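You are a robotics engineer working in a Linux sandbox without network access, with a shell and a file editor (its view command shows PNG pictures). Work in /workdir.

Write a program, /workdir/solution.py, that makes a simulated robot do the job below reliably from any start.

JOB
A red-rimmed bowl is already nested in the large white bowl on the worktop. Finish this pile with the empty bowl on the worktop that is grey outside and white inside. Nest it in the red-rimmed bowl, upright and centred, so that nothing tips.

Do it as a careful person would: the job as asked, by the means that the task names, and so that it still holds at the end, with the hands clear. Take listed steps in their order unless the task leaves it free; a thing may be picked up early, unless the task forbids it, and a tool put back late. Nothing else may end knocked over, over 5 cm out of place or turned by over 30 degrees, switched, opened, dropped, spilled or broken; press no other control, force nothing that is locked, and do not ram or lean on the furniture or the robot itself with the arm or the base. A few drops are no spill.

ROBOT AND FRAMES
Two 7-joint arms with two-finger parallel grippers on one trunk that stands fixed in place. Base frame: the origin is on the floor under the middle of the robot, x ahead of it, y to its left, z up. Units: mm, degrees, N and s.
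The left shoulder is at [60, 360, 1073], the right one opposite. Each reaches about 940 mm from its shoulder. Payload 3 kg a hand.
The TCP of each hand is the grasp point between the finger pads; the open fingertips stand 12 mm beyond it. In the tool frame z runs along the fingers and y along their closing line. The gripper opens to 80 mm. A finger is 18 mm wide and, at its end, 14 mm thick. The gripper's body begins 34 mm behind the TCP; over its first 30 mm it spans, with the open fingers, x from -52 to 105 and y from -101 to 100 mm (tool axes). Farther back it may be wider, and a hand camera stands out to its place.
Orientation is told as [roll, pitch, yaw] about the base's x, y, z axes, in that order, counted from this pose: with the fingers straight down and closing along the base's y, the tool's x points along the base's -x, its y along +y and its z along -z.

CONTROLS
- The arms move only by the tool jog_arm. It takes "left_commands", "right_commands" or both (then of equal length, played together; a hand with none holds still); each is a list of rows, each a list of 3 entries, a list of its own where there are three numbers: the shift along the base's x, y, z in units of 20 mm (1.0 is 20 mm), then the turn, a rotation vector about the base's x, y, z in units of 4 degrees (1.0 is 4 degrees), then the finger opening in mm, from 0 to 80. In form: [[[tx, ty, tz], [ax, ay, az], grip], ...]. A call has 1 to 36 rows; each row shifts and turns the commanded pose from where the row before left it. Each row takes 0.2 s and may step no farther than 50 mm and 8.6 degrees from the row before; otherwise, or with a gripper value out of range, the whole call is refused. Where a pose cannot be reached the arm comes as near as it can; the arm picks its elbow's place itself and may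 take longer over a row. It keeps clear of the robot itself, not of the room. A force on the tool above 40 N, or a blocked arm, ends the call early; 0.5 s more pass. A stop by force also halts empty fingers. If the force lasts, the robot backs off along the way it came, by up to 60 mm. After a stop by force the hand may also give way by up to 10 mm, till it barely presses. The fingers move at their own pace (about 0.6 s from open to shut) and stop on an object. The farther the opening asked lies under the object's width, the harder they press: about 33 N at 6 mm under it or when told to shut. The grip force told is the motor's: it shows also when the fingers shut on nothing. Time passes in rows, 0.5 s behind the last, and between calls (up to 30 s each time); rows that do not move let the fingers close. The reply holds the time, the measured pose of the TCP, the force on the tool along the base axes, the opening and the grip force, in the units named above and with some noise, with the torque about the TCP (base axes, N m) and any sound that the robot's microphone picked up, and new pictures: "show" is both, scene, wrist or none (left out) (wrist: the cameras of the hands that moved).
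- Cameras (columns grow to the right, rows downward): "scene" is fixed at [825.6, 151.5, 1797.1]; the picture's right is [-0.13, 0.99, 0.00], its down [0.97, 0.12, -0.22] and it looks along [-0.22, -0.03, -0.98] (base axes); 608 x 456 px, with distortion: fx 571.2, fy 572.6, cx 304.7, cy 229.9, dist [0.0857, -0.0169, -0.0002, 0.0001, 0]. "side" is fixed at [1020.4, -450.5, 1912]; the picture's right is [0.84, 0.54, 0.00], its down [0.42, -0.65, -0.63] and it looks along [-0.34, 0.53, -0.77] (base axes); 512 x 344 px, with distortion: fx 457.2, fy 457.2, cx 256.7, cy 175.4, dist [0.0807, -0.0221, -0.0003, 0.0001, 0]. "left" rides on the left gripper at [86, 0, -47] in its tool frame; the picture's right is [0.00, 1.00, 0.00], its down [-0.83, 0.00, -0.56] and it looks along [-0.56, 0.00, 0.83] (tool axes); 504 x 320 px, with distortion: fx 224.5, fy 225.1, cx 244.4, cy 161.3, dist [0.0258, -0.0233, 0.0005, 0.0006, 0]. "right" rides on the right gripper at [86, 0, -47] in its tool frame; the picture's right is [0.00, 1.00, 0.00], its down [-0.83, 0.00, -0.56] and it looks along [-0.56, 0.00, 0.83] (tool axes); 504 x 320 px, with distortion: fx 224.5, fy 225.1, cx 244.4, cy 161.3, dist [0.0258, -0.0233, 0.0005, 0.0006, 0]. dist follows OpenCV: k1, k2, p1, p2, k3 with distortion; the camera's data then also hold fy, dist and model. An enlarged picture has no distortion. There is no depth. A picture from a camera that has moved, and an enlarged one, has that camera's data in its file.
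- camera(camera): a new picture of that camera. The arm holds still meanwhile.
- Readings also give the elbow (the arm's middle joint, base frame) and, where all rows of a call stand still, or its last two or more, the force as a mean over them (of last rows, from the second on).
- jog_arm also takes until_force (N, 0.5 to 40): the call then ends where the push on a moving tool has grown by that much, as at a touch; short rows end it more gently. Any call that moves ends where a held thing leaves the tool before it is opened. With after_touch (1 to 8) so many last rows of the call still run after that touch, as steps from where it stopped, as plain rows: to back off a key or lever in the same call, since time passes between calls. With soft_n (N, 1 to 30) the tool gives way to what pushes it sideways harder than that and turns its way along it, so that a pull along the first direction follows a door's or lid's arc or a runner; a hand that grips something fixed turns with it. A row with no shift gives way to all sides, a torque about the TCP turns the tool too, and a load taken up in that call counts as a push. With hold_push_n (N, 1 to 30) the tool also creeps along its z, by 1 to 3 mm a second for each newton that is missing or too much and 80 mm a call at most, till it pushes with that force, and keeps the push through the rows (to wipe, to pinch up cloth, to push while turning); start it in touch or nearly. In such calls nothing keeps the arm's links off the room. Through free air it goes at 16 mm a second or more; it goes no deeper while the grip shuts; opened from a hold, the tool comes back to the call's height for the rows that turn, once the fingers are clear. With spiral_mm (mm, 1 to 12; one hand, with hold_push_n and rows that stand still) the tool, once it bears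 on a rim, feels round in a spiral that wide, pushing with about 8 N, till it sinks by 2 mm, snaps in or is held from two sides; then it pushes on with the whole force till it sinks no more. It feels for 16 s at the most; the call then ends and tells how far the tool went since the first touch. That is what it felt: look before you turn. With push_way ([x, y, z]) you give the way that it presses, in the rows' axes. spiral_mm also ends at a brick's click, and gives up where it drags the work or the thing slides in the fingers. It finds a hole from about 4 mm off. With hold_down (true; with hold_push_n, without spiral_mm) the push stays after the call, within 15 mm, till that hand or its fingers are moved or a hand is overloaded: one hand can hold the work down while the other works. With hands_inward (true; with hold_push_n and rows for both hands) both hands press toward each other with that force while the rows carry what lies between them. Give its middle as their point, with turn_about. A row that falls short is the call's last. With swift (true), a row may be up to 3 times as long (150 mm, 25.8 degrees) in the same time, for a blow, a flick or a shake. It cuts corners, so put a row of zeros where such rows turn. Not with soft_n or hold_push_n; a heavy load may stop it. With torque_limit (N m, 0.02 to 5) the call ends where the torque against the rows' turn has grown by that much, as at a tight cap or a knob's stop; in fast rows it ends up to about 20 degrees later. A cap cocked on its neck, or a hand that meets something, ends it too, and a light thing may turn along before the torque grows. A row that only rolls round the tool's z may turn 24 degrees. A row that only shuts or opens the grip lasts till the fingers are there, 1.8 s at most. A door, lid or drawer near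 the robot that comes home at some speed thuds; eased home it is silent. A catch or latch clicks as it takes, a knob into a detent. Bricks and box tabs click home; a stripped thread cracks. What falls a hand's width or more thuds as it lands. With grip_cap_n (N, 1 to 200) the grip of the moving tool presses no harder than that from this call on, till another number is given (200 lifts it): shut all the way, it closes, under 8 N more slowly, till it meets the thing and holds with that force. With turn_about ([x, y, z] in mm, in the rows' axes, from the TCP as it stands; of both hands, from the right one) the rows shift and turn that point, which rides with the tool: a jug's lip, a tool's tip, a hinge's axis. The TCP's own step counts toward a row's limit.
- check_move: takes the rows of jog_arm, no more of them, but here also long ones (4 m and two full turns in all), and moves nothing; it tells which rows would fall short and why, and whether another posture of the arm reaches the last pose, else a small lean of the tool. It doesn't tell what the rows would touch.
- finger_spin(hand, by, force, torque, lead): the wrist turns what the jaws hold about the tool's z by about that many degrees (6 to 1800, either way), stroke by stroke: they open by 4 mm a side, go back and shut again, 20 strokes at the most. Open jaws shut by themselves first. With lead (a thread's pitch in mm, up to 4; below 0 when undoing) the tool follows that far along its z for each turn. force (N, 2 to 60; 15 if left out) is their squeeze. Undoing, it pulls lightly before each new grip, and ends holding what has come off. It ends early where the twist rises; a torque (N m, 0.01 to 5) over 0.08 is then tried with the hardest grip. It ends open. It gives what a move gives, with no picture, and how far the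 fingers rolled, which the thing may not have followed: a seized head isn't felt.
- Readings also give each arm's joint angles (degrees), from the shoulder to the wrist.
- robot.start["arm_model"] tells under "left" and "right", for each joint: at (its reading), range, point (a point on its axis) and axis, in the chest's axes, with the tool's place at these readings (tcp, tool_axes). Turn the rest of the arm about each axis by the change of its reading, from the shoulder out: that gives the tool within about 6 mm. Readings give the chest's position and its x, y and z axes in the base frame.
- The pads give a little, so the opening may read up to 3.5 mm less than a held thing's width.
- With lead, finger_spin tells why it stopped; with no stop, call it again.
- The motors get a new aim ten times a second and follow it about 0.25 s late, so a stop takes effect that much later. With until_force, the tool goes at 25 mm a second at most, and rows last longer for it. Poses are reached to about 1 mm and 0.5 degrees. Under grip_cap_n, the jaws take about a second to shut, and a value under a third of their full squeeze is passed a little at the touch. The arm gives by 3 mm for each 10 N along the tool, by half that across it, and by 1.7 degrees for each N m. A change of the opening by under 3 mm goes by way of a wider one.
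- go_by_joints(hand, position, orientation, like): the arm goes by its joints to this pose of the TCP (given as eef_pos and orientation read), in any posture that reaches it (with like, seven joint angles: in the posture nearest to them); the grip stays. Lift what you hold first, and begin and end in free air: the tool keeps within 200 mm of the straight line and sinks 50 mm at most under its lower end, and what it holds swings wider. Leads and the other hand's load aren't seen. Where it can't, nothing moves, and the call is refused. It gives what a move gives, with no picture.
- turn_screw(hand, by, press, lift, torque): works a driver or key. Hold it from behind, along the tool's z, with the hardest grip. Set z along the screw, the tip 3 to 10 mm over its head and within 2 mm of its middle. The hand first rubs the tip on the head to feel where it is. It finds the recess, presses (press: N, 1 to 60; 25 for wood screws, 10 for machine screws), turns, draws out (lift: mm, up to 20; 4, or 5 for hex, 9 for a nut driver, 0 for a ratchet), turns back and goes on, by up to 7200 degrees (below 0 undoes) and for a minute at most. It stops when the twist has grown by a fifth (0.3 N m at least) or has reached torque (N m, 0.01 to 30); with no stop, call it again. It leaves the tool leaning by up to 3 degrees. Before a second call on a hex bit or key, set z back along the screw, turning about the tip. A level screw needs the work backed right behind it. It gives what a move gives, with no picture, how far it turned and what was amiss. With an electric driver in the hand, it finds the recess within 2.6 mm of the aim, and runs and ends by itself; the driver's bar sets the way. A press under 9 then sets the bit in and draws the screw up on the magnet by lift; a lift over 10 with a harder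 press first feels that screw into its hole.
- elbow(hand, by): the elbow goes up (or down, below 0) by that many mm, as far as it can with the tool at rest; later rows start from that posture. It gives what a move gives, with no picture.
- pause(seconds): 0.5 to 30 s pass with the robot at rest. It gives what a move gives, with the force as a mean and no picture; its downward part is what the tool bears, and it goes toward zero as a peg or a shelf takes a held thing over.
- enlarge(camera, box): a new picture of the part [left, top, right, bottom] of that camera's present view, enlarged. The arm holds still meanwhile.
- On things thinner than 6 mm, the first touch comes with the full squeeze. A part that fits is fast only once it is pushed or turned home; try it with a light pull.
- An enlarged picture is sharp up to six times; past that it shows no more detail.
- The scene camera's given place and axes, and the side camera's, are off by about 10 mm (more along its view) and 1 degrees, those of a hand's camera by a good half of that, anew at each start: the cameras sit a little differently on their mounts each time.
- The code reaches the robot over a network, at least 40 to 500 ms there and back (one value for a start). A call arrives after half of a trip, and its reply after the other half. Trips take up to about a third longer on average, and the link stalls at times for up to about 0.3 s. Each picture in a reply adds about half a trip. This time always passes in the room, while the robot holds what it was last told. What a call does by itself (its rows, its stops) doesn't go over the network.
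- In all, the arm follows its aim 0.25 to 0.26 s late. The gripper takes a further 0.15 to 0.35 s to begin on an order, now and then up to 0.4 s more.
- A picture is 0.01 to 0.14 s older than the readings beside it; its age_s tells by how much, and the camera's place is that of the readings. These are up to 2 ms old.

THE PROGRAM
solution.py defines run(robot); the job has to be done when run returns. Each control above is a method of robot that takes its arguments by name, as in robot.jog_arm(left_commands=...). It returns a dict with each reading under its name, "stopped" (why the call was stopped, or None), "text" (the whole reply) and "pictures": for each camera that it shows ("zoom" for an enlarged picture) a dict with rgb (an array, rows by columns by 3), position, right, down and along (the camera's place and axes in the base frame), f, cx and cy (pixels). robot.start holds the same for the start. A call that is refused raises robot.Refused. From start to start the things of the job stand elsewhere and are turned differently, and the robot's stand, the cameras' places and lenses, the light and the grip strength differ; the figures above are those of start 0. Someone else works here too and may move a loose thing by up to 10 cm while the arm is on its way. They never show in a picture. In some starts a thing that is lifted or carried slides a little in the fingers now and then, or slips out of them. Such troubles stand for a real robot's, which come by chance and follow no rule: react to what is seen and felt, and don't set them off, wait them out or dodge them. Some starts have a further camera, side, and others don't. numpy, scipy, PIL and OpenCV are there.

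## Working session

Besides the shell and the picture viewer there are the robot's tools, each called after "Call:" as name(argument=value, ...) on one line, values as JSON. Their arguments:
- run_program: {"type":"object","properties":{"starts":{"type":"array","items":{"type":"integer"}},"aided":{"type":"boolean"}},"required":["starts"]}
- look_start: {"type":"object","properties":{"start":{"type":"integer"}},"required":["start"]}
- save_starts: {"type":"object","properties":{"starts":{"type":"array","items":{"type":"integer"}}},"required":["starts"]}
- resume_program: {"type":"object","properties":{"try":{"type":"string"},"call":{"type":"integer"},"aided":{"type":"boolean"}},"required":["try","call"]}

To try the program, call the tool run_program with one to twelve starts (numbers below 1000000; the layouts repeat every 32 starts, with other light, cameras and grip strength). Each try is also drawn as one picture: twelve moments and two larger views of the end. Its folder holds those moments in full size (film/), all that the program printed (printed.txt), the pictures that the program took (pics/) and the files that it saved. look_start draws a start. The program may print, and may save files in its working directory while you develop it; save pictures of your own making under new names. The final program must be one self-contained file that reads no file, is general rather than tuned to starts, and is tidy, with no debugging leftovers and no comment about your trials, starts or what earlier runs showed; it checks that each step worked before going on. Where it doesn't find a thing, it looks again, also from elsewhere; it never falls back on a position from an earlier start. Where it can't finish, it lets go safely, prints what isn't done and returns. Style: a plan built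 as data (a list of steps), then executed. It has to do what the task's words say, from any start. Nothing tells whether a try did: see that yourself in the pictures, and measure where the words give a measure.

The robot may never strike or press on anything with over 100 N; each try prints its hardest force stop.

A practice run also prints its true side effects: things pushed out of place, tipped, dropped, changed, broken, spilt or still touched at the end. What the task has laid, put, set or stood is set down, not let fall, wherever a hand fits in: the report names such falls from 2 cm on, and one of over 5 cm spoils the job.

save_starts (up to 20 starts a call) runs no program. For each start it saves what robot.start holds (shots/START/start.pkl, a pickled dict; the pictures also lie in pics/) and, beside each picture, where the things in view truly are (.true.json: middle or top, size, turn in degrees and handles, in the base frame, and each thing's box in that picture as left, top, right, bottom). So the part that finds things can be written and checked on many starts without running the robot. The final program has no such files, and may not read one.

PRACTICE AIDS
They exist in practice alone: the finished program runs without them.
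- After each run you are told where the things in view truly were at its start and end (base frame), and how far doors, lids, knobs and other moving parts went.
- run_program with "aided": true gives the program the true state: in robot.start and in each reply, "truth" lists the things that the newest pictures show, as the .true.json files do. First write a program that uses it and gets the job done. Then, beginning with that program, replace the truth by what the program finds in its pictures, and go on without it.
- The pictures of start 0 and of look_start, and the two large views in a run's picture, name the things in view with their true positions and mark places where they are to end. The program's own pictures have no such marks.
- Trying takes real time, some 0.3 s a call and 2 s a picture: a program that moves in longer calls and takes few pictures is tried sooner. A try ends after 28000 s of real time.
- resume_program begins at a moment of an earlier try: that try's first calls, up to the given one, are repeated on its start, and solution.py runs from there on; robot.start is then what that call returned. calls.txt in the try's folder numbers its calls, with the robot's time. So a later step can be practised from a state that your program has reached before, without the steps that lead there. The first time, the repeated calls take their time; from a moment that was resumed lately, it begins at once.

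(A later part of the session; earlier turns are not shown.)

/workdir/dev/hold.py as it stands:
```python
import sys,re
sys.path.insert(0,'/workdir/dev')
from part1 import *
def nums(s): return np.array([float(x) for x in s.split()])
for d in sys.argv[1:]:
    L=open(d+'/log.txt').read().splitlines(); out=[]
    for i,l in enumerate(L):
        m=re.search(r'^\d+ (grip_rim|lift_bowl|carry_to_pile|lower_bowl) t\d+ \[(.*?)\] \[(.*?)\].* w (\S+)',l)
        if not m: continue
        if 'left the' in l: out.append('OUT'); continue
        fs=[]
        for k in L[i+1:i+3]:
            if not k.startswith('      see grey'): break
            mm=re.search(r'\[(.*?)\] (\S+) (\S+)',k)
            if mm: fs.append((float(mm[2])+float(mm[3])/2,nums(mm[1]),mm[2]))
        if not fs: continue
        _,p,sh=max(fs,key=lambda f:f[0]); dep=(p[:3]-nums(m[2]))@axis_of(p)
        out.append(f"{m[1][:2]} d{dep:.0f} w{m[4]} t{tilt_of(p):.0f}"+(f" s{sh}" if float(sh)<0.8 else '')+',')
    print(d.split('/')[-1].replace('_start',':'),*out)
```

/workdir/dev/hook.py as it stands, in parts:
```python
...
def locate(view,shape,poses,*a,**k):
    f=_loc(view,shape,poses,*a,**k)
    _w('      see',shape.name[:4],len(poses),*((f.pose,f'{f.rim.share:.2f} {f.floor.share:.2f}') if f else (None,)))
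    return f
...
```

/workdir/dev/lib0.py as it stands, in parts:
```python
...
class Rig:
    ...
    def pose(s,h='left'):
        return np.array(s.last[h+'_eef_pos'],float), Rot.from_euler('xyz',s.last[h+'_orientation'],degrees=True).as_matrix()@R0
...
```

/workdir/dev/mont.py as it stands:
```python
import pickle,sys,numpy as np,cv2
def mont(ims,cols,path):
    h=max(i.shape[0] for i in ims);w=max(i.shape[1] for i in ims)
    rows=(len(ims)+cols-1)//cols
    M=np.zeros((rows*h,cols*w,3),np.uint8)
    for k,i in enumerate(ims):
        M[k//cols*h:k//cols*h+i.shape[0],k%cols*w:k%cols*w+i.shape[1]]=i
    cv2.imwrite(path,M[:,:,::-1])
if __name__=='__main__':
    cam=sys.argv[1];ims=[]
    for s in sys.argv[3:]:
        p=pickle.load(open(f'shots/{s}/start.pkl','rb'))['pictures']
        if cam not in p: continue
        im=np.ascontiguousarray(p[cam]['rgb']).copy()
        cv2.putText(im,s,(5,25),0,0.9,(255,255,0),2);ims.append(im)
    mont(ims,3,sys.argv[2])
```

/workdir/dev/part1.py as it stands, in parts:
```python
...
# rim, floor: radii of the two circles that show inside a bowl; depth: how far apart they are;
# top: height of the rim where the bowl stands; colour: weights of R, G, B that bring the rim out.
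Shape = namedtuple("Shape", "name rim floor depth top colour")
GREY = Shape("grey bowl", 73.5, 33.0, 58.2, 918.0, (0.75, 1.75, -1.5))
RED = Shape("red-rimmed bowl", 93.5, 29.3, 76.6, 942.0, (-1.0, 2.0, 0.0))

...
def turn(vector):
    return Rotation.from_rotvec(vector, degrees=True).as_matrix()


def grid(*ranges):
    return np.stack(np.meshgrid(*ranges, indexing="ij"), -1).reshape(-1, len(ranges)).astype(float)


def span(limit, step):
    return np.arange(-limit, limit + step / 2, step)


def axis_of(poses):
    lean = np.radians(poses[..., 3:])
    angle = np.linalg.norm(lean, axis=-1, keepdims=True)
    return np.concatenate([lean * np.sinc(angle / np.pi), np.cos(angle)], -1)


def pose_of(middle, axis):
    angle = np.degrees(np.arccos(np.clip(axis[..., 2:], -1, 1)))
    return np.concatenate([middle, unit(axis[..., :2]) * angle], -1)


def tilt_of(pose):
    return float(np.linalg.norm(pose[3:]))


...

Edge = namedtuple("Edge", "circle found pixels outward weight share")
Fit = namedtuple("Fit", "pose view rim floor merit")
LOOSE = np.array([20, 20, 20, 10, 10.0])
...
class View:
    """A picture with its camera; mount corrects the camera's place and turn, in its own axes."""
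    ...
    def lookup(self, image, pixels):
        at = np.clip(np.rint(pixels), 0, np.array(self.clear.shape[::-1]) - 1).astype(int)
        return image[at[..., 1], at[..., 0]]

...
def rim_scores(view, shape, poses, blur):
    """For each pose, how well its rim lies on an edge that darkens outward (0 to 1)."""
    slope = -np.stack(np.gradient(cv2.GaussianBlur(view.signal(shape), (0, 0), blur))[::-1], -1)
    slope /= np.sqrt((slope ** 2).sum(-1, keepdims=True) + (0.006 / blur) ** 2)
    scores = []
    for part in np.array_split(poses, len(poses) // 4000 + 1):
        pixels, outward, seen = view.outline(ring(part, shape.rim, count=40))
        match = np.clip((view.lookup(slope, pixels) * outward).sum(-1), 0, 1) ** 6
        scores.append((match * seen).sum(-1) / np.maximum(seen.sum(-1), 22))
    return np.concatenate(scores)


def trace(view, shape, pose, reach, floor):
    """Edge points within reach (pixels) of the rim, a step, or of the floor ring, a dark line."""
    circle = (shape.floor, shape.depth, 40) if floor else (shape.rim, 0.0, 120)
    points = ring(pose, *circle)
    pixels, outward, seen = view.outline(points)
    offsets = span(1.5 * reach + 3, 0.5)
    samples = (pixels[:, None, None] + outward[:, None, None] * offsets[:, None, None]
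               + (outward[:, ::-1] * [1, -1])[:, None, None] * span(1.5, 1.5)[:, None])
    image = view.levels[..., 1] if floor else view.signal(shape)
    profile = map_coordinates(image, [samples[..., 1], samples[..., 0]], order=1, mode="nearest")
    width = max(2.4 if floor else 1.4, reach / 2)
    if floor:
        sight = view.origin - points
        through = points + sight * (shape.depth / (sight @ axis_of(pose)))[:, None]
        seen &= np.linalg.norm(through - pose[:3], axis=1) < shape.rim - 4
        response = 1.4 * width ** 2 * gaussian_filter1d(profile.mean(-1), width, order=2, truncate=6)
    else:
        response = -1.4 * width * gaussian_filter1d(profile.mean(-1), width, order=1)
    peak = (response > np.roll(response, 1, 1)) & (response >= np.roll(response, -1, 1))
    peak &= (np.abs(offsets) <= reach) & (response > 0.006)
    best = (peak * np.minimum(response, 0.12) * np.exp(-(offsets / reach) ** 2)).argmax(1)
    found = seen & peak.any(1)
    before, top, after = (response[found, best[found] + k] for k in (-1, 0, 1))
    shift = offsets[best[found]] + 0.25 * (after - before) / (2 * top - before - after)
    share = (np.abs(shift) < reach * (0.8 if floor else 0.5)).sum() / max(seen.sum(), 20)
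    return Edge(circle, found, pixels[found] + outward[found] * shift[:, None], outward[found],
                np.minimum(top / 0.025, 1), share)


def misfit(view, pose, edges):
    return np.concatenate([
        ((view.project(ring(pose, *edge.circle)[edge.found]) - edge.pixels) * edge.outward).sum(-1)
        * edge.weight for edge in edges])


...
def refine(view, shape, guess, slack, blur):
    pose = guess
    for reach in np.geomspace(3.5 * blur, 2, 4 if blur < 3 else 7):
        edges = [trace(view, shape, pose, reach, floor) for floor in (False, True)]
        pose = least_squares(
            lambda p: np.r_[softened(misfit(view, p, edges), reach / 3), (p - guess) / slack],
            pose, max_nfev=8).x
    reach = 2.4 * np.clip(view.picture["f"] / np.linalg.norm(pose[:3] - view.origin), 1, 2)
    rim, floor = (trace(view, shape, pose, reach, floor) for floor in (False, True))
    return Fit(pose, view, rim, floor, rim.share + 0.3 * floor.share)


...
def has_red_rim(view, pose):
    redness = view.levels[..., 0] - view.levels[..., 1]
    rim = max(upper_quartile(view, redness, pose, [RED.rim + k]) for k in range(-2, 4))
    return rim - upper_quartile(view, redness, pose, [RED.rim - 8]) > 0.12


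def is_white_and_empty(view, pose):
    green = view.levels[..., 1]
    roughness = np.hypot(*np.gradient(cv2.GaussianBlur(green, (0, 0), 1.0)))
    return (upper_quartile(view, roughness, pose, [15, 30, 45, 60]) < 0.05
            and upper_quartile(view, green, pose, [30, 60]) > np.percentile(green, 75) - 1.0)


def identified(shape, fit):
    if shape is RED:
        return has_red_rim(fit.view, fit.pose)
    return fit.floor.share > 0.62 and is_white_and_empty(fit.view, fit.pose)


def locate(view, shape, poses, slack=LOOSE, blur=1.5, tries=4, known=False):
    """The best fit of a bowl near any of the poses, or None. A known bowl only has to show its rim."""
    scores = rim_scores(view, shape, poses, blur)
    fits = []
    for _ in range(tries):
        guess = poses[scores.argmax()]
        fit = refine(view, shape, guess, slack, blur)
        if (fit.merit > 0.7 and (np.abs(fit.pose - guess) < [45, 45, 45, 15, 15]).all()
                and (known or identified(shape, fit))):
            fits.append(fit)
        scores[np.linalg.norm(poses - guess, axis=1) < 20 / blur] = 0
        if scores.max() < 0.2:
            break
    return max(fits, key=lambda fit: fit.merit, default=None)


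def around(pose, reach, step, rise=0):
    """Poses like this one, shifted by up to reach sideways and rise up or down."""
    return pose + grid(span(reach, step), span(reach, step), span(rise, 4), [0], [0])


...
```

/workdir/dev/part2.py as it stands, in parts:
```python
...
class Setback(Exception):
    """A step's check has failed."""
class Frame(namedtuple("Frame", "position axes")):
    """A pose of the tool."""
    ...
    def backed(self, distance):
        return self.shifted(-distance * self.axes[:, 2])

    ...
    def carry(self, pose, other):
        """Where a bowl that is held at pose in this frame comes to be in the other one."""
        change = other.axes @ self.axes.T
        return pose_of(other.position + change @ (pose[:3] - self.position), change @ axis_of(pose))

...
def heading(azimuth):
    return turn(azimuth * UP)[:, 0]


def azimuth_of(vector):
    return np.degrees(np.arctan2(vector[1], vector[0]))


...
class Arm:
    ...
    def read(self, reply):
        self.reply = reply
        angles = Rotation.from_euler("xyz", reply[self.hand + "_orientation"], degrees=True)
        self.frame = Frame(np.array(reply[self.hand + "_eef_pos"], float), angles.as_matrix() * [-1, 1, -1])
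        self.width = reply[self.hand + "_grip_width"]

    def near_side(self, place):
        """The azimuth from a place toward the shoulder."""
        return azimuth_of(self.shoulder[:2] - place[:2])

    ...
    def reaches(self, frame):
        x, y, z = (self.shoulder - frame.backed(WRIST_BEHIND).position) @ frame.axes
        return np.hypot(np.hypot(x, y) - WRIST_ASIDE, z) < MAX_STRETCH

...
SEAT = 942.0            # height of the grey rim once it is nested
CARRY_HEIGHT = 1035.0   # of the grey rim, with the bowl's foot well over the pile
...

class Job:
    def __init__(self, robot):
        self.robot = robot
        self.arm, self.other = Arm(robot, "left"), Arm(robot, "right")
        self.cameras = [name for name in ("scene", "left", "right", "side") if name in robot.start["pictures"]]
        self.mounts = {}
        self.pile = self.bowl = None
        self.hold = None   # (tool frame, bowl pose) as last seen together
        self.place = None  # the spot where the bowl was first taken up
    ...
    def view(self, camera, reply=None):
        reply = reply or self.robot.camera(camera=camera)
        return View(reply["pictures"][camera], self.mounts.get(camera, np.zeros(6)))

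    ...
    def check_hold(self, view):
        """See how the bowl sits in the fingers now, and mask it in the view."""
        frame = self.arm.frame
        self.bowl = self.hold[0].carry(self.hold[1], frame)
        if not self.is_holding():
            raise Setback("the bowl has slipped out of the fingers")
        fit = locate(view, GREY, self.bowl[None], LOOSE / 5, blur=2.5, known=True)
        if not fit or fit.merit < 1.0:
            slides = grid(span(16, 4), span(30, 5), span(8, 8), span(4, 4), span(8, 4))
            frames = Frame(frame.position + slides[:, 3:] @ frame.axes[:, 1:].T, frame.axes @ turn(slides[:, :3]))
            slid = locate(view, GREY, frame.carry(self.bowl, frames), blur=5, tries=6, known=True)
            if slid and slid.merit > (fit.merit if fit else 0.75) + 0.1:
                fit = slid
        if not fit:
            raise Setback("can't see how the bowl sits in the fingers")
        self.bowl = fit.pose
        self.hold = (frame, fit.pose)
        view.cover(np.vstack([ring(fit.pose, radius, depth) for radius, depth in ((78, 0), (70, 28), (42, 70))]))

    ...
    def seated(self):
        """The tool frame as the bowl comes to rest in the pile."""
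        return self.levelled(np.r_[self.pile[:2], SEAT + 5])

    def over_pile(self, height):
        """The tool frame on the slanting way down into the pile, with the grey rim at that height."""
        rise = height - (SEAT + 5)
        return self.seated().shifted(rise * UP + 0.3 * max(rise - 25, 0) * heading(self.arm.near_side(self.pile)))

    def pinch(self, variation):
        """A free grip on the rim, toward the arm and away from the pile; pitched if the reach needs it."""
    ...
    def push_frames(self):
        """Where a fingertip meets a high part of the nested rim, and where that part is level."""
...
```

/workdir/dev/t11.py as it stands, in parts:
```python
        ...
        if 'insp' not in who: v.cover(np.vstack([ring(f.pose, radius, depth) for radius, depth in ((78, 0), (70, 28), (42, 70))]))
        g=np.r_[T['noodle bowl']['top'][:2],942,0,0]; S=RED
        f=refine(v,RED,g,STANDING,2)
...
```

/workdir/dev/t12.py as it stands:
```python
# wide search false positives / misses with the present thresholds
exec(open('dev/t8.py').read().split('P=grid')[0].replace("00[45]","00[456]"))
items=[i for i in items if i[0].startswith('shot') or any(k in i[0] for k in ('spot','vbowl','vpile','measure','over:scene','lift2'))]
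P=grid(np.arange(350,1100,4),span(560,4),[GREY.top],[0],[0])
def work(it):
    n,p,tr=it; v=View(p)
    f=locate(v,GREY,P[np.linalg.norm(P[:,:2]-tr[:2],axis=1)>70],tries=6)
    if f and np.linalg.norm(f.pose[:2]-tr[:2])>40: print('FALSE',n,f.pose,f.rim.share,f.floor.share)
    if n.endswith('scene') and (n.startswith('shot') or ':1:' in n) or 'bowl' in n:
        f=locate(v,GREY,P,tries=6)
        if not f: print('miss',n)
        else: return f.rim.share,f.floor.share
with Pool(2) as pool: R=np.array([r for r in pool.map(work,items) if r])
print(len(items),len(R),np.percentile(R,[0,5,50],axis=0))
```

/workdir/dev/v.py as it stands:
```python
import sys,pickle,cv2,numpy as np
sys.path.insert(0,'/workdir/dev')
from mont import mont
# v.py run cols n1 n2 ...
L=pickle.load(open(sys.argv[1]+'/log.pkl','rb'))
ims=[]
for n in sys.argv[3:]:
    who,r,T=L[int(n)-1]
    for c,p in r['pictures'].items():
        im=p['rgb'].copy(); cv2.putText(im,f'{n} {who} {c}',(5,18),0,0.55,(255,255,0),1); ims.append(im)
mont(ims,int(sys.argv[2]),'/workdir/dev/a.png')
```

```bash
cd /workdir && cat dev/part1.py dev/part2.py > solution.py; grep -v -e 'rise<' -e 'spot<' -e measure_pile -e 'see red' runs/008_start0/log.txt | sed -n 15,36p | cut -c1-190; echo; grep -v -e 'rise<' -e measure_pile -e 'see red' runs/008_start1/log.txt | sed -n 17,30p | cut -c1-190; python dev/v.py runs/008_start1 2 21 23 27 28
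```

```text
      see grey 1 [ 724.4  320.7 1035.3   -2.7    9.5] 0.89 0.22
      see grey 5265 [ 717.5  331.7 1060.1   -5.5   28.9] 0.76 0.40
13 pre<act t46 [ 704.1  228.1 1021.1] [  11.4    8.1 -103.3] F [ 0.1 -0.3 -0.2] w 0.0 the held thing left the to | [675.0, 254.0, 887.0] 5 [834.0, 57.0, 865.0] 0
      mount [-2.4 -3.7 -4.5 -0.1  0.1 -0.3] [834.6  57.9 942.0   0.0   0.0]
20 measure_bowl t68 [ 626.4  352.5 1160.1] [ 18.1  -0.2 -93.4] F [-0.3  0.3  0.0] w 55.8  | [672.0, 254.0, 884.0] 0 [834.0, 57.0, 865.0] 0
      see grey 17161 [673.3 254.1 915.7  -0.4   1.1] 0.80 1.00
21 reach_round_rim t72 [604.6 313.7 968.1] [  19.1   -0.3 -129.7] F [-0.0  0.0 -0.1] w 55.8  | [672.0, 254.0, 884.0] 0 [834.0, 57.0, 865.0] 0
      see grey 441 [672.0 254.7 917.1  -0.4   0.7] 0.68 1.00
22 reach_round_rim t77 [618.2 301.9 915.7] [  18.0   -0.1 -129.6] F [0.1 0.0 0.1] w 55.8  | [672.0, 254.0, 884.0] 0 [834.0, 57.0, 865.0] 0
      see grey 49 [671.8 254.9 917.4  -0.1   0.3] 0.59 0.80
23 grip_rim t80 [618.2 302.0 915.0] [  17.9    0.0 -129.6] F [-0.1 -0.2  0.1] w 3.2  | [674.0, 257.0, 885.0] 2 [834.0, 57.0, 865.0] 0
      see grey 1 None
      see grey 5265 [671.6 267.3 940.1   2.7  14.7] 0.83 0.27
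24 lift_bowl t83 [617.4 301.7 927.1] [  17.8   -0.1 -129.6] F [ 0.8  0.2 -3.8] w 3.2  | [673.0, 257.0, 896.0] 2 [834.0, 57.0, 865.0] 0
25 lift_bowl t86 [ 617.7  301.9 1010.7] [  18.1    0.0 -129.7] F [ 0.2  0.0 -3.2] w 3.2  | [674.0, 257.0, 980.0] 2 [834.0, 57.0, 865.0] 0
      see grey 1 [ 669.3  268.9 1036.4    4.4   14.5] 0.90 0.30
      see grey 5265 [ 667.0  272.9 1043.0    8.5   17.5] 1.00 0.50
26 free_hand t88 [ 617.6  302.0 1001.9] [  18.1    0.0 -129.7] F [ 0.0 -0.3 -3.4] w 3.2  | [674.0, 258.0, 971.0] 2 [834.0, 57.0, 865.0] 0
27 free_hand t92 [ 665.5  327.2 1006.8] [ 13.4  18.9 -93.0] F [ 0.2 -0.2 -3.0] w 3.2  | [735.0, 337.0, 973.0] 18 [834.0, 57.0, 865.0] 0
28 free_hand t95 [664.9 325.3 923.4] [ 14.6  18.6 -92.5] F [-6.0  1.3 12.0] w 3.2  | [736.0, 334.0, 893.0] 17 [834.0, 57.0, 865.0] 0
29 free_hand t96 [665.3 325.4 924.7] [ 14.4  18.8 -92.6] F [-1.0 -0.3  2.4] w 3.2 the force on the tool chan | [736.0, 335.0, 893.0] 17 [834.0, 57.0, 865.0] 0
30 free_hand t99 [664.8 325.7 924.4] [ 14.9  18.7 -92.5] F [-0.1  0.1 -0.1] w 40.1  | [735.0, 347.0, 884.0] 0 [834.0, 57.0, 865.0] 0

13 pre<act t41 [ 775.6  158.2 1029.4] [  17.9    1.4 -108.0] F [-0.1 -0.1 -3.0] w 3.2  | [844.0, 139.0, 1000.0] 0 [870.0, 21.0, 865.0] 0
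14 pre<act t44 [ 775.5  158.3 1029.5] [  17.9    1.4 -108.0] F [ 0.0 -0.1 -0.6] w 9.0  | [839.0, 165.0, 916.0] 69 [870.0, 20.0, 865.0] 0
15 pre<act t46 [ 775.5  158.3 1029.5] [  17.9    1.4 -108.0] F [-0.0 -0.0 -0.2] w 0.0  | [839.0, 165.0, 916.0] 69 [870.0, 20.0, 865.0] 0
16 carry_to_pile<act t48 [ 789.6   55.9 1030.1] [  17.9    1.2 -114.7] F [ 0.1 -0.2 -0.1] w 0.0  | [839.0, 165.0, 916.0] 69 [870.0, 20.0, 865.0] 0
17 spot<sightings camera {'camera': 'scene'}
      mount [ 1.0 -3.3  5.7 -0.3  0.2 -0.0] [870.2  18.8 942.0   0.0   0.0]
21 measure_bowl t64 [ 774.3   91.4 1159.8] [  18.1    0.1 -112.6] F [ 0.3  0.1 -0.0] w 56.3  | [839.0, 165.0, 916.0] 69 [870.0, 20.0, 865.0] 0
      see grey 17161 None
      see grey 18259 None
22 spot<sightings camera {'camera': 'scene'}
      see grey 52828 None
23 spot<sightings camera {'camera': 'left'}
      see grey 52828 None
24 spot<sightings camera {'camera': 'right'}
```

View /workdir/dev/a.png

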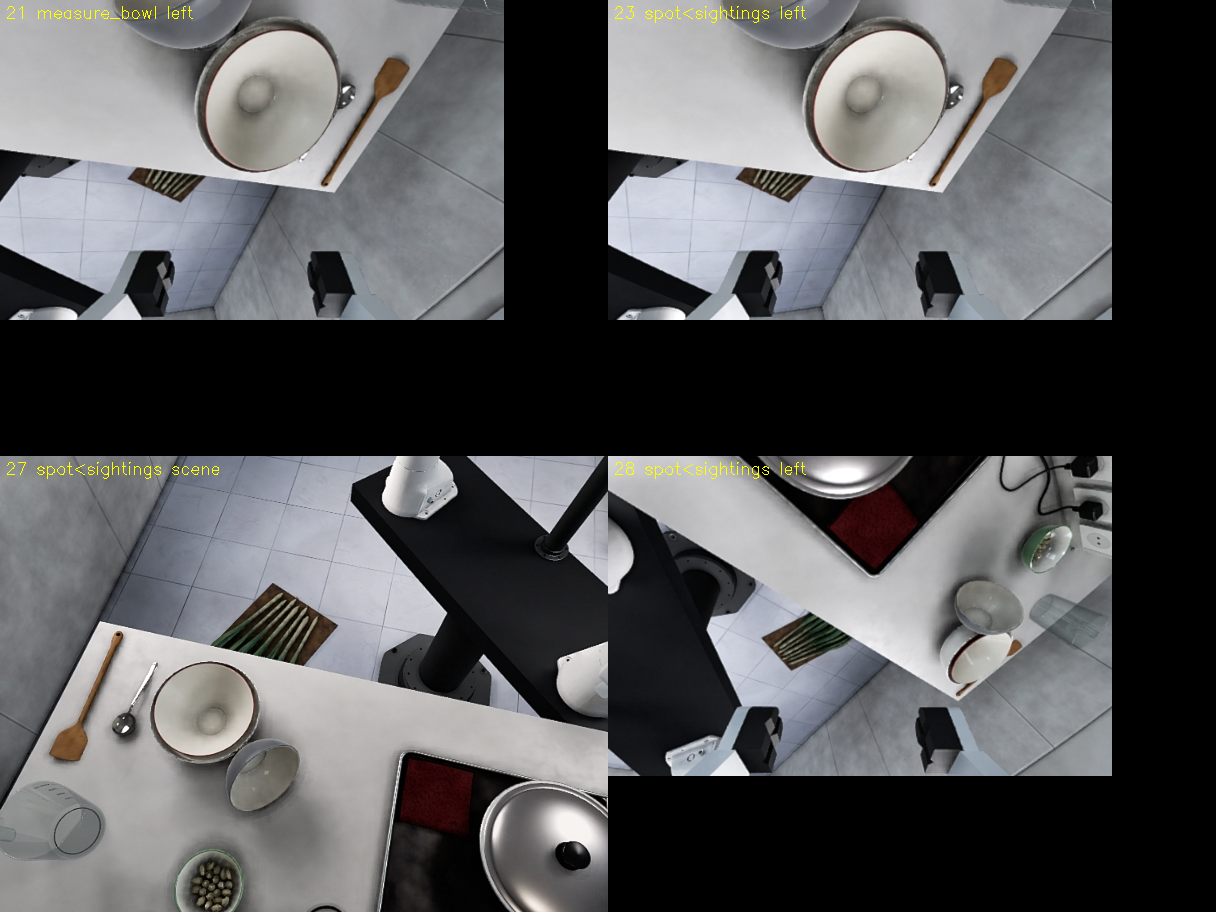

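```bash
cd /workdir && grep -v -e 'rise<' -e 'spot<' -e measure_pile -e 'see red' runs/008_start0/log.txt | sed -n 3,15p | cut -c1-190; python dev/t11.py 008_start0:10:g 008_start0:12:g 008_start0:23:g 008_start0:25:g
```

```text
      mount [-2.5 -3.7 -4.2 -0.1  0.2 -0.3] [834.5  58.0 942.0   0.0   0.0]
7 measure_bowl t26 [ 610.1  335.6 1054.1] [ 18.1  -0.1 -95.5] F [-0.3  0.3 -0.3] w 55.9  | [724.0, 321.0, 884.0] 0 [834.0, 57.0, 865.0] 0
      see grey 17161 [724.7 321.6 917.3  -0.5   0.5] 1.00 1.00
8 reach_round_rim t28 [643.7 357.8 969.6] [  18.5   -0.2 -113.4] F [-0.2  0.2 -0.1] w 55.9  | [724.0, 321.0, 884.0] 0 [834.0, 57.0, 865.0] 0
      see grey 441 [724.1 321.8 917.5  -0.1   0.9] 0.81 1.00
9 reach_round_rim t33 [659.5 351.1 913.6] [  18.2    0.3 -113.4] F [0.0 0.0 0.0] w 55.9  | [724.0, 321.0, 884.0] 0 [834.0, 57.0, 865.0] 0
      see grey 49 [724.0 322.0 917.6  -0.4   0.2] 0.70 0.75
10 grip_rim t36 [659.7 350.9 913.6] [  17.8    0.1 -113.5] F [ 0.2 -0.4  0.1] w 4.3  | [724.0, 321.0, 884.0] 0 [834.0, 57.0, 865.0] 0
      see grey 1 [724.4 322.1 917.6  -0.6   0.2] 0.67 0.75
      see grey 5265 [721.2 328.5 934.2  -3.1   9.0] 0.94 0.17
11 lift_bowl t39 [659.9 350.8 925.5] [  17.5    0.1 -113.4] F [-0.9  0.1 -4.2] w 4.3  | [724.0, 321.0, 896.0] 0 [834.0, 57.0, 865.0] 0
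12 lift_bowl t42 [ 663.0  343.2 1014.7] [  17.8    0.2 -113.5] F [ 0.2  0.1 -3.7] w 4.3  | [728.0, 314.0, 985.0] 0 [834.0, 57.0, 865.0] 0
      see grey 1 [ 724.4  320.7 1035.3   -2.7    9.5] 0.89 0.22Traceback (most recent call last):
  File "/workdir/dev/t11.py", line 24, in <module>
    print(a,f.pose-g,np.array([f.rim.share,f.floor.share,rim_scores(v,S,f.pose[None],2)[0]]),convincing(S,f),np.array([uq(np.hypot(*np.gradient(cv2.GaussianBlur(green, (0, 0), 1.0))),15,30,45,60),uq(green,30,60)-np.percentile(green,75),*[uq(rg,S.rim+k) for k in (-8,0,1,2)]]))
                                                                                             ^^^^^^^^^^
NameError: name 'convincing' is not defined
```

View /workdir/dev/a.png

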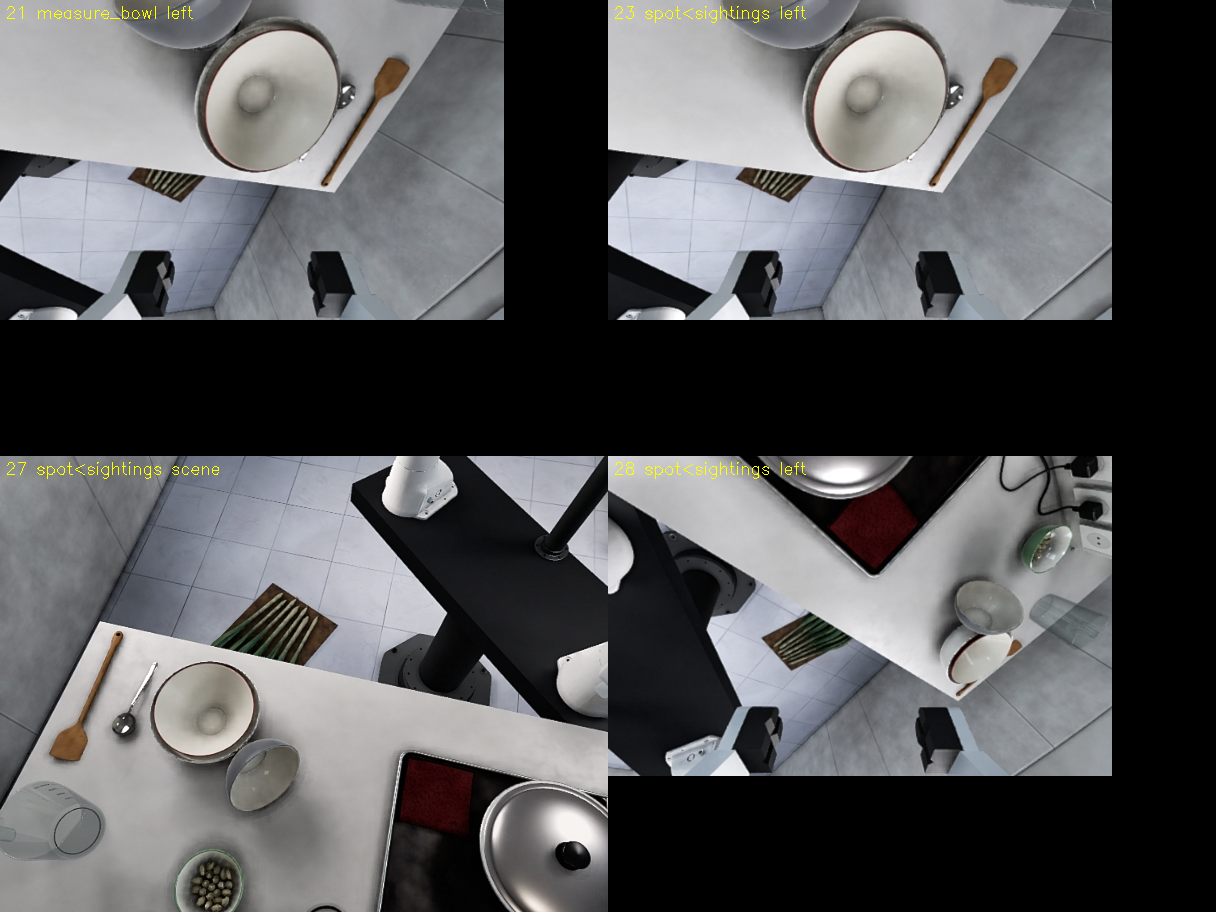

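```bash
cd /workdir && sed -i 's/convincing(S,f)/identified(S,f)/' dev/t11.py && python dev/t11.py 008_start0:10:g 008_start0:12:g 008_start0:23:g 008_start0:25:g
```

```text
008_start0:10:g [ 0.56  1.13 -0.35 -0.56  0.21] [ 0.67  0.75  0.58] True [ 0.01  0.04 -0.03 -0.04 -0.04 -0.04]
008_start0:12:g [-0.03  0.55 -0.60 -0.36  0.10] [ 0.72  0.75  0.55] True [ 0.01  0.11 -0.03 -0.04 -0.05 -0.05]
008_start0:23:g [-0.88 -1.15 -0.97 -0.57  0.46] [ 0.29  0.80  0.09] True [ 0.01  0.02 -0.03 -0.02 -0.03 -0.03]
008_start0:25:g [ 0.79  2.76  2.24  1.54 -0.57] [ 0.36  0.65  0.13] True [ 0.01 -0.05 -0.02 -0.03 -0.02 -0.02]
```

View /workdir/dev/a.png

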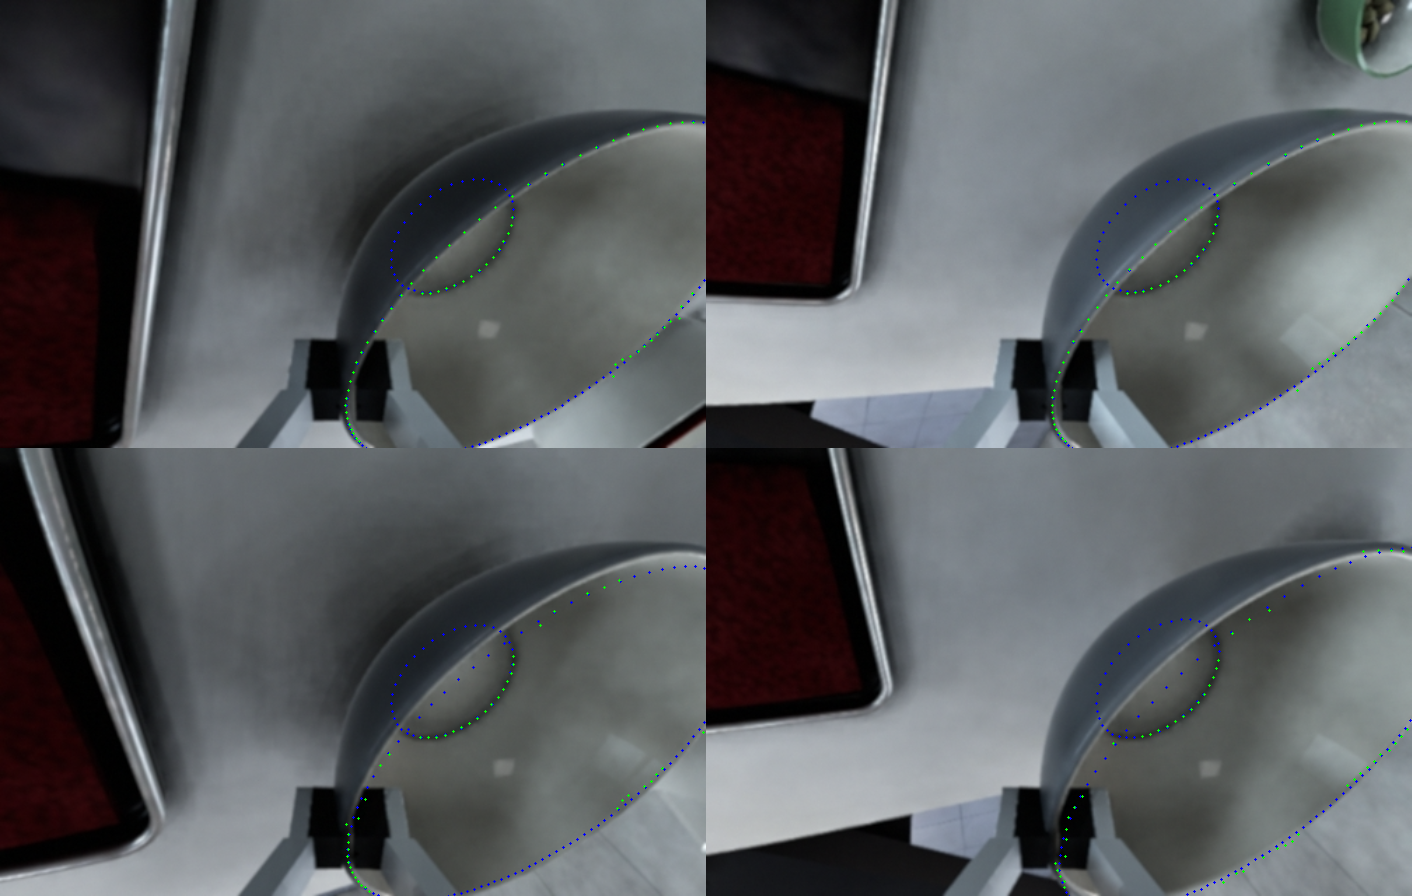

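```bash
cd /workdir && python - <<'EOF'
s=open('dev/part1.py').read()
s=s.replace('''# top: height of the rim where the bowl stands; colour: weights of R, G, B that bring the rim out.
Shape = namedtuple("Shape", "name rim floor depth top colour")
GREY = Shape("grey bowl", 73.5, 33.0, 58.2, 918.0, (0.75, 1.75, -1.5))
RED = Shape("red-rimmed bowl", 93.5, 29.3, 76.6, 942.0, (-1.0, 2.0, 0.0))''','''# top: height of the rim where the bowl stands; colour: weights of R, G, B under which the rim
# darkens outward; reverse: how much an edge counts that brightens instead.
Shape = namedtuple("Shape", "name rim floor depth top colour reverse")
GREY = Shape("grey bowl", 73.5, 33.0, 58.2, 918.0, (0.75, 1.75, -1.5), 0.3)
RED = Shape("red-rimmed bowl", 93.5, 29.3, 76.6, 942.0, (-1.0, 2.0, 0.0), 0.0)''')
s=s.replace('"circle found pixels outward weight share")','"circle found pixels outward weight hits seen")')
s=s.replace('''"""For each pose, how well its rim lies on an edge that darkens outward (0 to 1)."""''','''"""For each pose, how well its rim lies along an edge (0 to 1)."""''')
s=s.replace('''        match = np.clip((view.lookup(slope, pixels) * outward).sum(-1), 0, 1) ** 6
''','''        match = (view.lookup(slope, pixels) * outward).sum(-1)
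        match = match ** 6 * np.where(match > 0, 1, shape.reverse)
''')
a=s.index("    peak = (response >"); b=s.index("def misfit")
s=s[:a]+'''    worth = np.where(response > 0, 1, 0 if floor else shape.reverse)
    response = np.abs(response)
    peak = (response > np.roll(response, 1, 1)) & (response >= np.roll(response, -1, 1))
    peak &= (np.abs(offsets) <= reach) & (response * worth > 0.006)
    best = (peak * worth * np.minimum(response, 0.12) * np.exp(-(offsets / reach) ** 2)).argmax(1)
    found = seen & peak.any(1)
    before, top, after = (response[found, best[found] + k] for k in (-1, 0, 1))
    shift = offsets[best[found]] + 0.25 * (after - before) / (2 * top - before - after)
    hits = np.abs(shift) < reach * (0.8 if floor else 0.5)
    return Edge(circle, found, pixels[found] + outward[found] * shift[:, None], outward[found],
                np.minimum(top / 0.025, 1) * np.sqrt(worth[found, best[found]]), hits.sum(), seen.sum())


'''+s[b:]
s=s.replace("rim.share + 0.3 * floor.share)","(rim.hits + 2 * floor.hits) / max(rim.seen + 2 * floor.seen, 40))")
a=s.index("def identified"); b=s.index("def locate")
s=s[:a]+'''def convincing(shape, fit, known):
    if shape is RED:
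        return fit.rim.hits > 0.6 * max(fit.rim.seen, 20) and has_red_rim(fit.view, fit.pose)
    return fit.merit > 0.72 and (known or fit.floor.hits > 0.62 * max(fit.floor.seen, 20)
                                 and is_white_and_empty(fit.view, fit.pose))


'''+s[b:]
s=s.replace('''        if (fit.merit > 0.7 and (np.abs(fit.pose - guess) < [45, 45, 45, 15, 15]).all()
                and (known or identified(shape, fit))):''','''        if (np.abs(fit.pose - guess) < [45, 45, 45, 15, 15]).all() and convincing(shape, fit, known):''')
s=s.replace("A known bowl only has to show its rim.","A known one needn't show its floor.")
open('dev/part1.py','w').write(s)
s=open('dev/hook.py').read()
s=s.replace("f'{f.rim.share:.2f} {f.floor.share:.2f}'","f'{f.merit:.2f} {f.rim.hits}/{f.rim.seen} {f.floor.hits}/{f.floor.seen}'")
open('dev/hook.py','w').write(s)
s=open('dev/hold.py').read()
s=s.replace("float(mm[2])+float(mm[3])/2","float(mm[2])")
open('dev/hold.py','w').write(s)
s=open('dev/part2.py').read()
a=s.index("        fit = locate(view, GREY, self.bowl[None]"); b=s.index("""        if not fit:
            raise Setback("can't see""")
s=s[:a]+'''        fit = locate_held(view, frame, self.bowl)
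'''+s[b:]
s=s.replace('''class Job:''','''def locate_held(view, frame, pose):
    """The fit of a bowl that was held at pose, and may have slid or swivelled between the pads."""
    stayed = locate(view, GREY, pose[None], LOOSE / 5, blur=5, known=True)
    if stayed and stayed.merit > 0.9:
        return stayed
    slides = grid(span(9, 3), span(20, 4), span(6, 6), span(3, 3), span(6, 3))
    frames = Frame(frame.position + slides[:, 3:] @ frame.axes[:, 1:].T, frame.axes @ turn(slides[:, :3]))
    slid = locate(view, GREY, frame.carry(pose, frames), LOOSE / 5, blur=4, tries=6, known=True)
    return slid if slid and (not stayed or slid.merit > stayed.merit + 0.05) else stayed


class Job:''')
open('dev/part2.py','w').write(s)
EOF
cat dev/part1.py dev/part2.py > dev/sol.py
cat > dev/t13.py <<'EOF'
import sys,pickle,glob,re,time
sys.path.insert(0,'dev')
from sol import *
from multiprocessing import Pool
np.set_printoptions(precision=2,suppress=True,linewidth=200,floatmode='fixed',sign=' ')
items=[]
for d in sorted(sum((glob.glob('runs/'+p) for p in sys.argv[1:]),[])):
    L=pickle.load(open(d+'/log.pkl','rb'))
    m=np.array([float(x) for x in re.search(r'mount \[(.*?)\]',open(d+'/log.txt').read())[1].split()])
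    for i,(who,r,T) in enumerate(L):
        if not who.startswith(('grip_rim','lift_bowl','carry_to','lower_bowl')) or 'left' not in (r.get('pictures') or {}) or r['left_grip_width']<1.5: continue
        fr=Frame(np.array(r['left_eef_pos']),Rotation.from_euler('xyz',r['left_orientation'],degrees=True).as_matrix()*[-1,1,-1])
        items.append((f'{d[5:]}:{i+1}:{who}',r['pictures']['left'],m,fr,T.get('cereal bowl')))
def work(it):
    n,p,m,fr,T=it; rng=np.random.default_rng(sum(map(ord,n)))
    up=fr.axes@[0,np.sin(np.radians(18)),-np.cos(np.radians(18))]; way=-fr.axes@[0,np.cos(np.radians(18)),np.sin(np.radians(18))]
    nom=pose_of(fr.backed(4).position-72.5*way,up)
    s=rng.uniform(-1,1,5)*[3,8,3,2,3]
    g=fr.carry(nom,Frame(fr.position+fr.axes[:,1:]@s[3:],fr.axes@turn(s[:3])))
    f=locate_held(View(p,m),fr,g)
    if not f: print(n,'NONE'); return
    c=f.pose[:3]-34*axis_of(f.pose)
    e=np.r_[c-T['centre'],tilt_of(f.pose)-T['tilt'],f.merit] if T else np.r_[0,0,0,max(tilt_of(f.pose)-1,0),f.merit]
    if np.abs(e[:3]).max()>3.5 or abs(e[3])>1.7 or f.merit<0.8: print(n,e,f.rim.hits,f.rim.seen,f.floor.hits,f.floor.seen)
    return e
with Pool(2) as pool: E=np.array([e for e in pool.map(work,items) if e is not None])
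print(len(items),len(E),E.mean(0),E.std(0),np.percentile(E[:,4],[0,2,10,50]))
EOF
time OMP_NUM_THREADS=1 python dev/t13.py '00[5678]*' | tail -40
```

```text
193 193 [ 0.18  0.13  0.17  0.02  0.97] [ 0.45  0.71  0.47  0.40  0.03] [ 0.86  0.88  0.92  0.99]
real	0m28.139s
user	0m49.813s
sys	0m0.417s
```

```bash
cd /workdir && sed -i 's/f.rim.share,f.floor.share/f.merit,f.floor.hits\/max(f.floor.seen,20)/g; s/00\[456\]/00[4568]/' dev/t12.py && sed -i "s/or 'bowl' in n:/or 'vbowl' in n:/" dev/t12.py && OMP_NUM_THREADS=1 python dev/t12.py | tail -20
cat > dev/t14.py <<'EOF'
import sys,pickle,glob,re,time
sys.path.insert(0,'dev')
from sol import *
from multiprocessing import Pool
np.set_printoptions(precision=2,suppress=True,linewidth=200,floatmode='fixed',sign=' ')
items=[]
for d in sorted(sum((glob.glob('runs/'+p) for p in sys.argv[1:]),[])):
    L=pickle.load(open(d+'/log.pkl','rb'))
    m=np.array([float(x) for x in re.search(r'mount \[(.*?)\]',open(d+'/log.txt').read())[1].split()])
    for i,(who,r,T) in enumerate(L):
        if who.startswith(('measure_bowl','reach_round','inspect')) and 'left' in (r.get('pictures') or {}) and T and T['cereal bowl']['tilt']<45:
            items.append((f'{d[5:]}:{i+1}:{who}',r['pictures']['left'],m,r['left_eef_pos'][2],T))
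def work(it):
    n,p,m,z,TT=it; T=TT['cereal bowl']; v=View(p,m); g=np.r_[T['centre'][:2],GREY.top,0,0]+[1,-1,0,0,0]
    if 'measure' in n: f=locate(v,GREY,around(g,130,2),blur=2); k=0
    elif 'insp' in n: f=locate(v,GREY,np.r_[TT['noodle bowl']['top'][:2],942,0,0]+grid(span(12, 4), span(12, 4), [0, 5, 10], span(40, 4), span(40, 4)),blur=2); k=3
    elif z>940: f=locate(v,GREY,around(g,20,2),blur=2.5); k=1
    else: f=locate(v,GREY,around(g,6,2),LOOSE/5,blur=2.5,known=True); k=2
    if not f: print(n,'NONE'); return
    e=np.r_[f.pose[:3]-34*axis_of(f.pose)-T['centre'],tilt_of(f.pose)-T['tilt'],f.merit,f.floor.hits/max(f.floor.seen,20),k]
    if np.abs(e[:3]).max()>3.5 or abs(e[3])>1.7 or f.merit<0.8: print(n,e)
    return e
with Pool(2) as pool: EE=np.array([e for e in pool.map(work,items) if e is not None])
for k in range(4):
    E=EE[EE[:,6]==k]; print(k,len(E),E.mean(0)[:4],E.std(0)[:4],E[:,4:6].min(0))
EOF
OMP_NUM_THREADS=1 python dev/t14.py '00[568]*' | tail -20
```

```text
361 51 [[ 0.95  0.97]
 [ 0.97  0.99]
 [ 0.99  1.00]]
005_start8:7:measure_bowl NONE
005_start8:47:measure_bowl NONE
005_start8:49:measure_bowl NONE
005_start8:50:reach_round_rim NONE
006_start37:24:measure_bowl [-2.15 -2.96 -6.11  1.56  0.98  0.96  0.00]
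0 41 [ 0.56 -0.28 -0.33  0.63] [ 0.93  0.95  1.40  0.40] [ 0.91  0.78]
1 31 [ 0.37  0.13  0.19  0.50] [ 0.55  0.77  0.56  0.25] [ 0.93  0.90]
2 30 [ 0.34  0.45  0.24  0.41] [ 0.53  0.87  0.48  0.19] [ 0.84  0.35]
3 30 [-0.11  0.58  1.12  0.11] [ 0.66  0.89  0.45  0.53] [ 0.92  0.80]
```

```bash
cd /workdir && cat > dev/t15.py <<'EOF'
import sys,pickle
sys.path.insert(0,'dev')
from sol import *
np.set_printoptions(precision=1,suppress=True)
class R: start=pickle.load(open('shots/4/start.pkl','rb'))
j=Job(R)
for d in range(920,1030,8):
    j.pile=np.r_[j.arm.shoulder[:2]+d*heading(-23)[:2],942,0,0]; j.bowl=np.r_[j.pile[:2]+[-170,160],918,0,0]
    try:
        f=j.pinch(0); s=j.seated()
        print(d,'pitch',np.degrees(np.arcsin(f.axes[2,0])).round(),'spin',(azimuth_of(s.position-j.pile[:3])-j.arm.near_side(j.pile)+180)%360-180,j.arm.reaches(j.over_pile(CARRY_HEIGHT)),j.arm.reaches(j.over_pile(SEAT+32)),end=' ')
    except Setback as e: print(d,e,end=' ')
    out=[]
    for az in (0,90,180,270):
        j.bowl=np.r_[j.pile[:3],10*heading(az-23)[:2]]; out.append(j.push_frames() is not None)
    print(out)
EOF
python dev/t15.py
```

```text
920 pitch 0.0 spin 0.0 True True [True, True, False, True]
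928 pitch 0.0 spin 0.0 True True [True, True, False, True]
936 pitch 19.0 spin -10.0 True False [True, True, False, True]
944 no grip on the rim is free and within reach [True, True, False, True]
952 no grip on the rim is free and within reach [True, True, False, True]
960 no grip on the rim is free and within reach [True, True, False, True]
968 no grip on the rim is free and within reach [True, True, False, True]
976 no grip on the rim is free and within reach [True, True, False, True]
984 no grip on the rim is free and within reach [True, True, False, True]
992 no grip on the rim is free and within reach [False, False, False, False]
1000 no grip on the rim is free and within reach [False, False, False, False]
1008 no grip on the rim is free and within reach [False, False, False, False]
1016 no grip on the rim is free and within reach [False, False, False, False]
1024 no grip on the rim is free and within reach [False, False, False, False]
```

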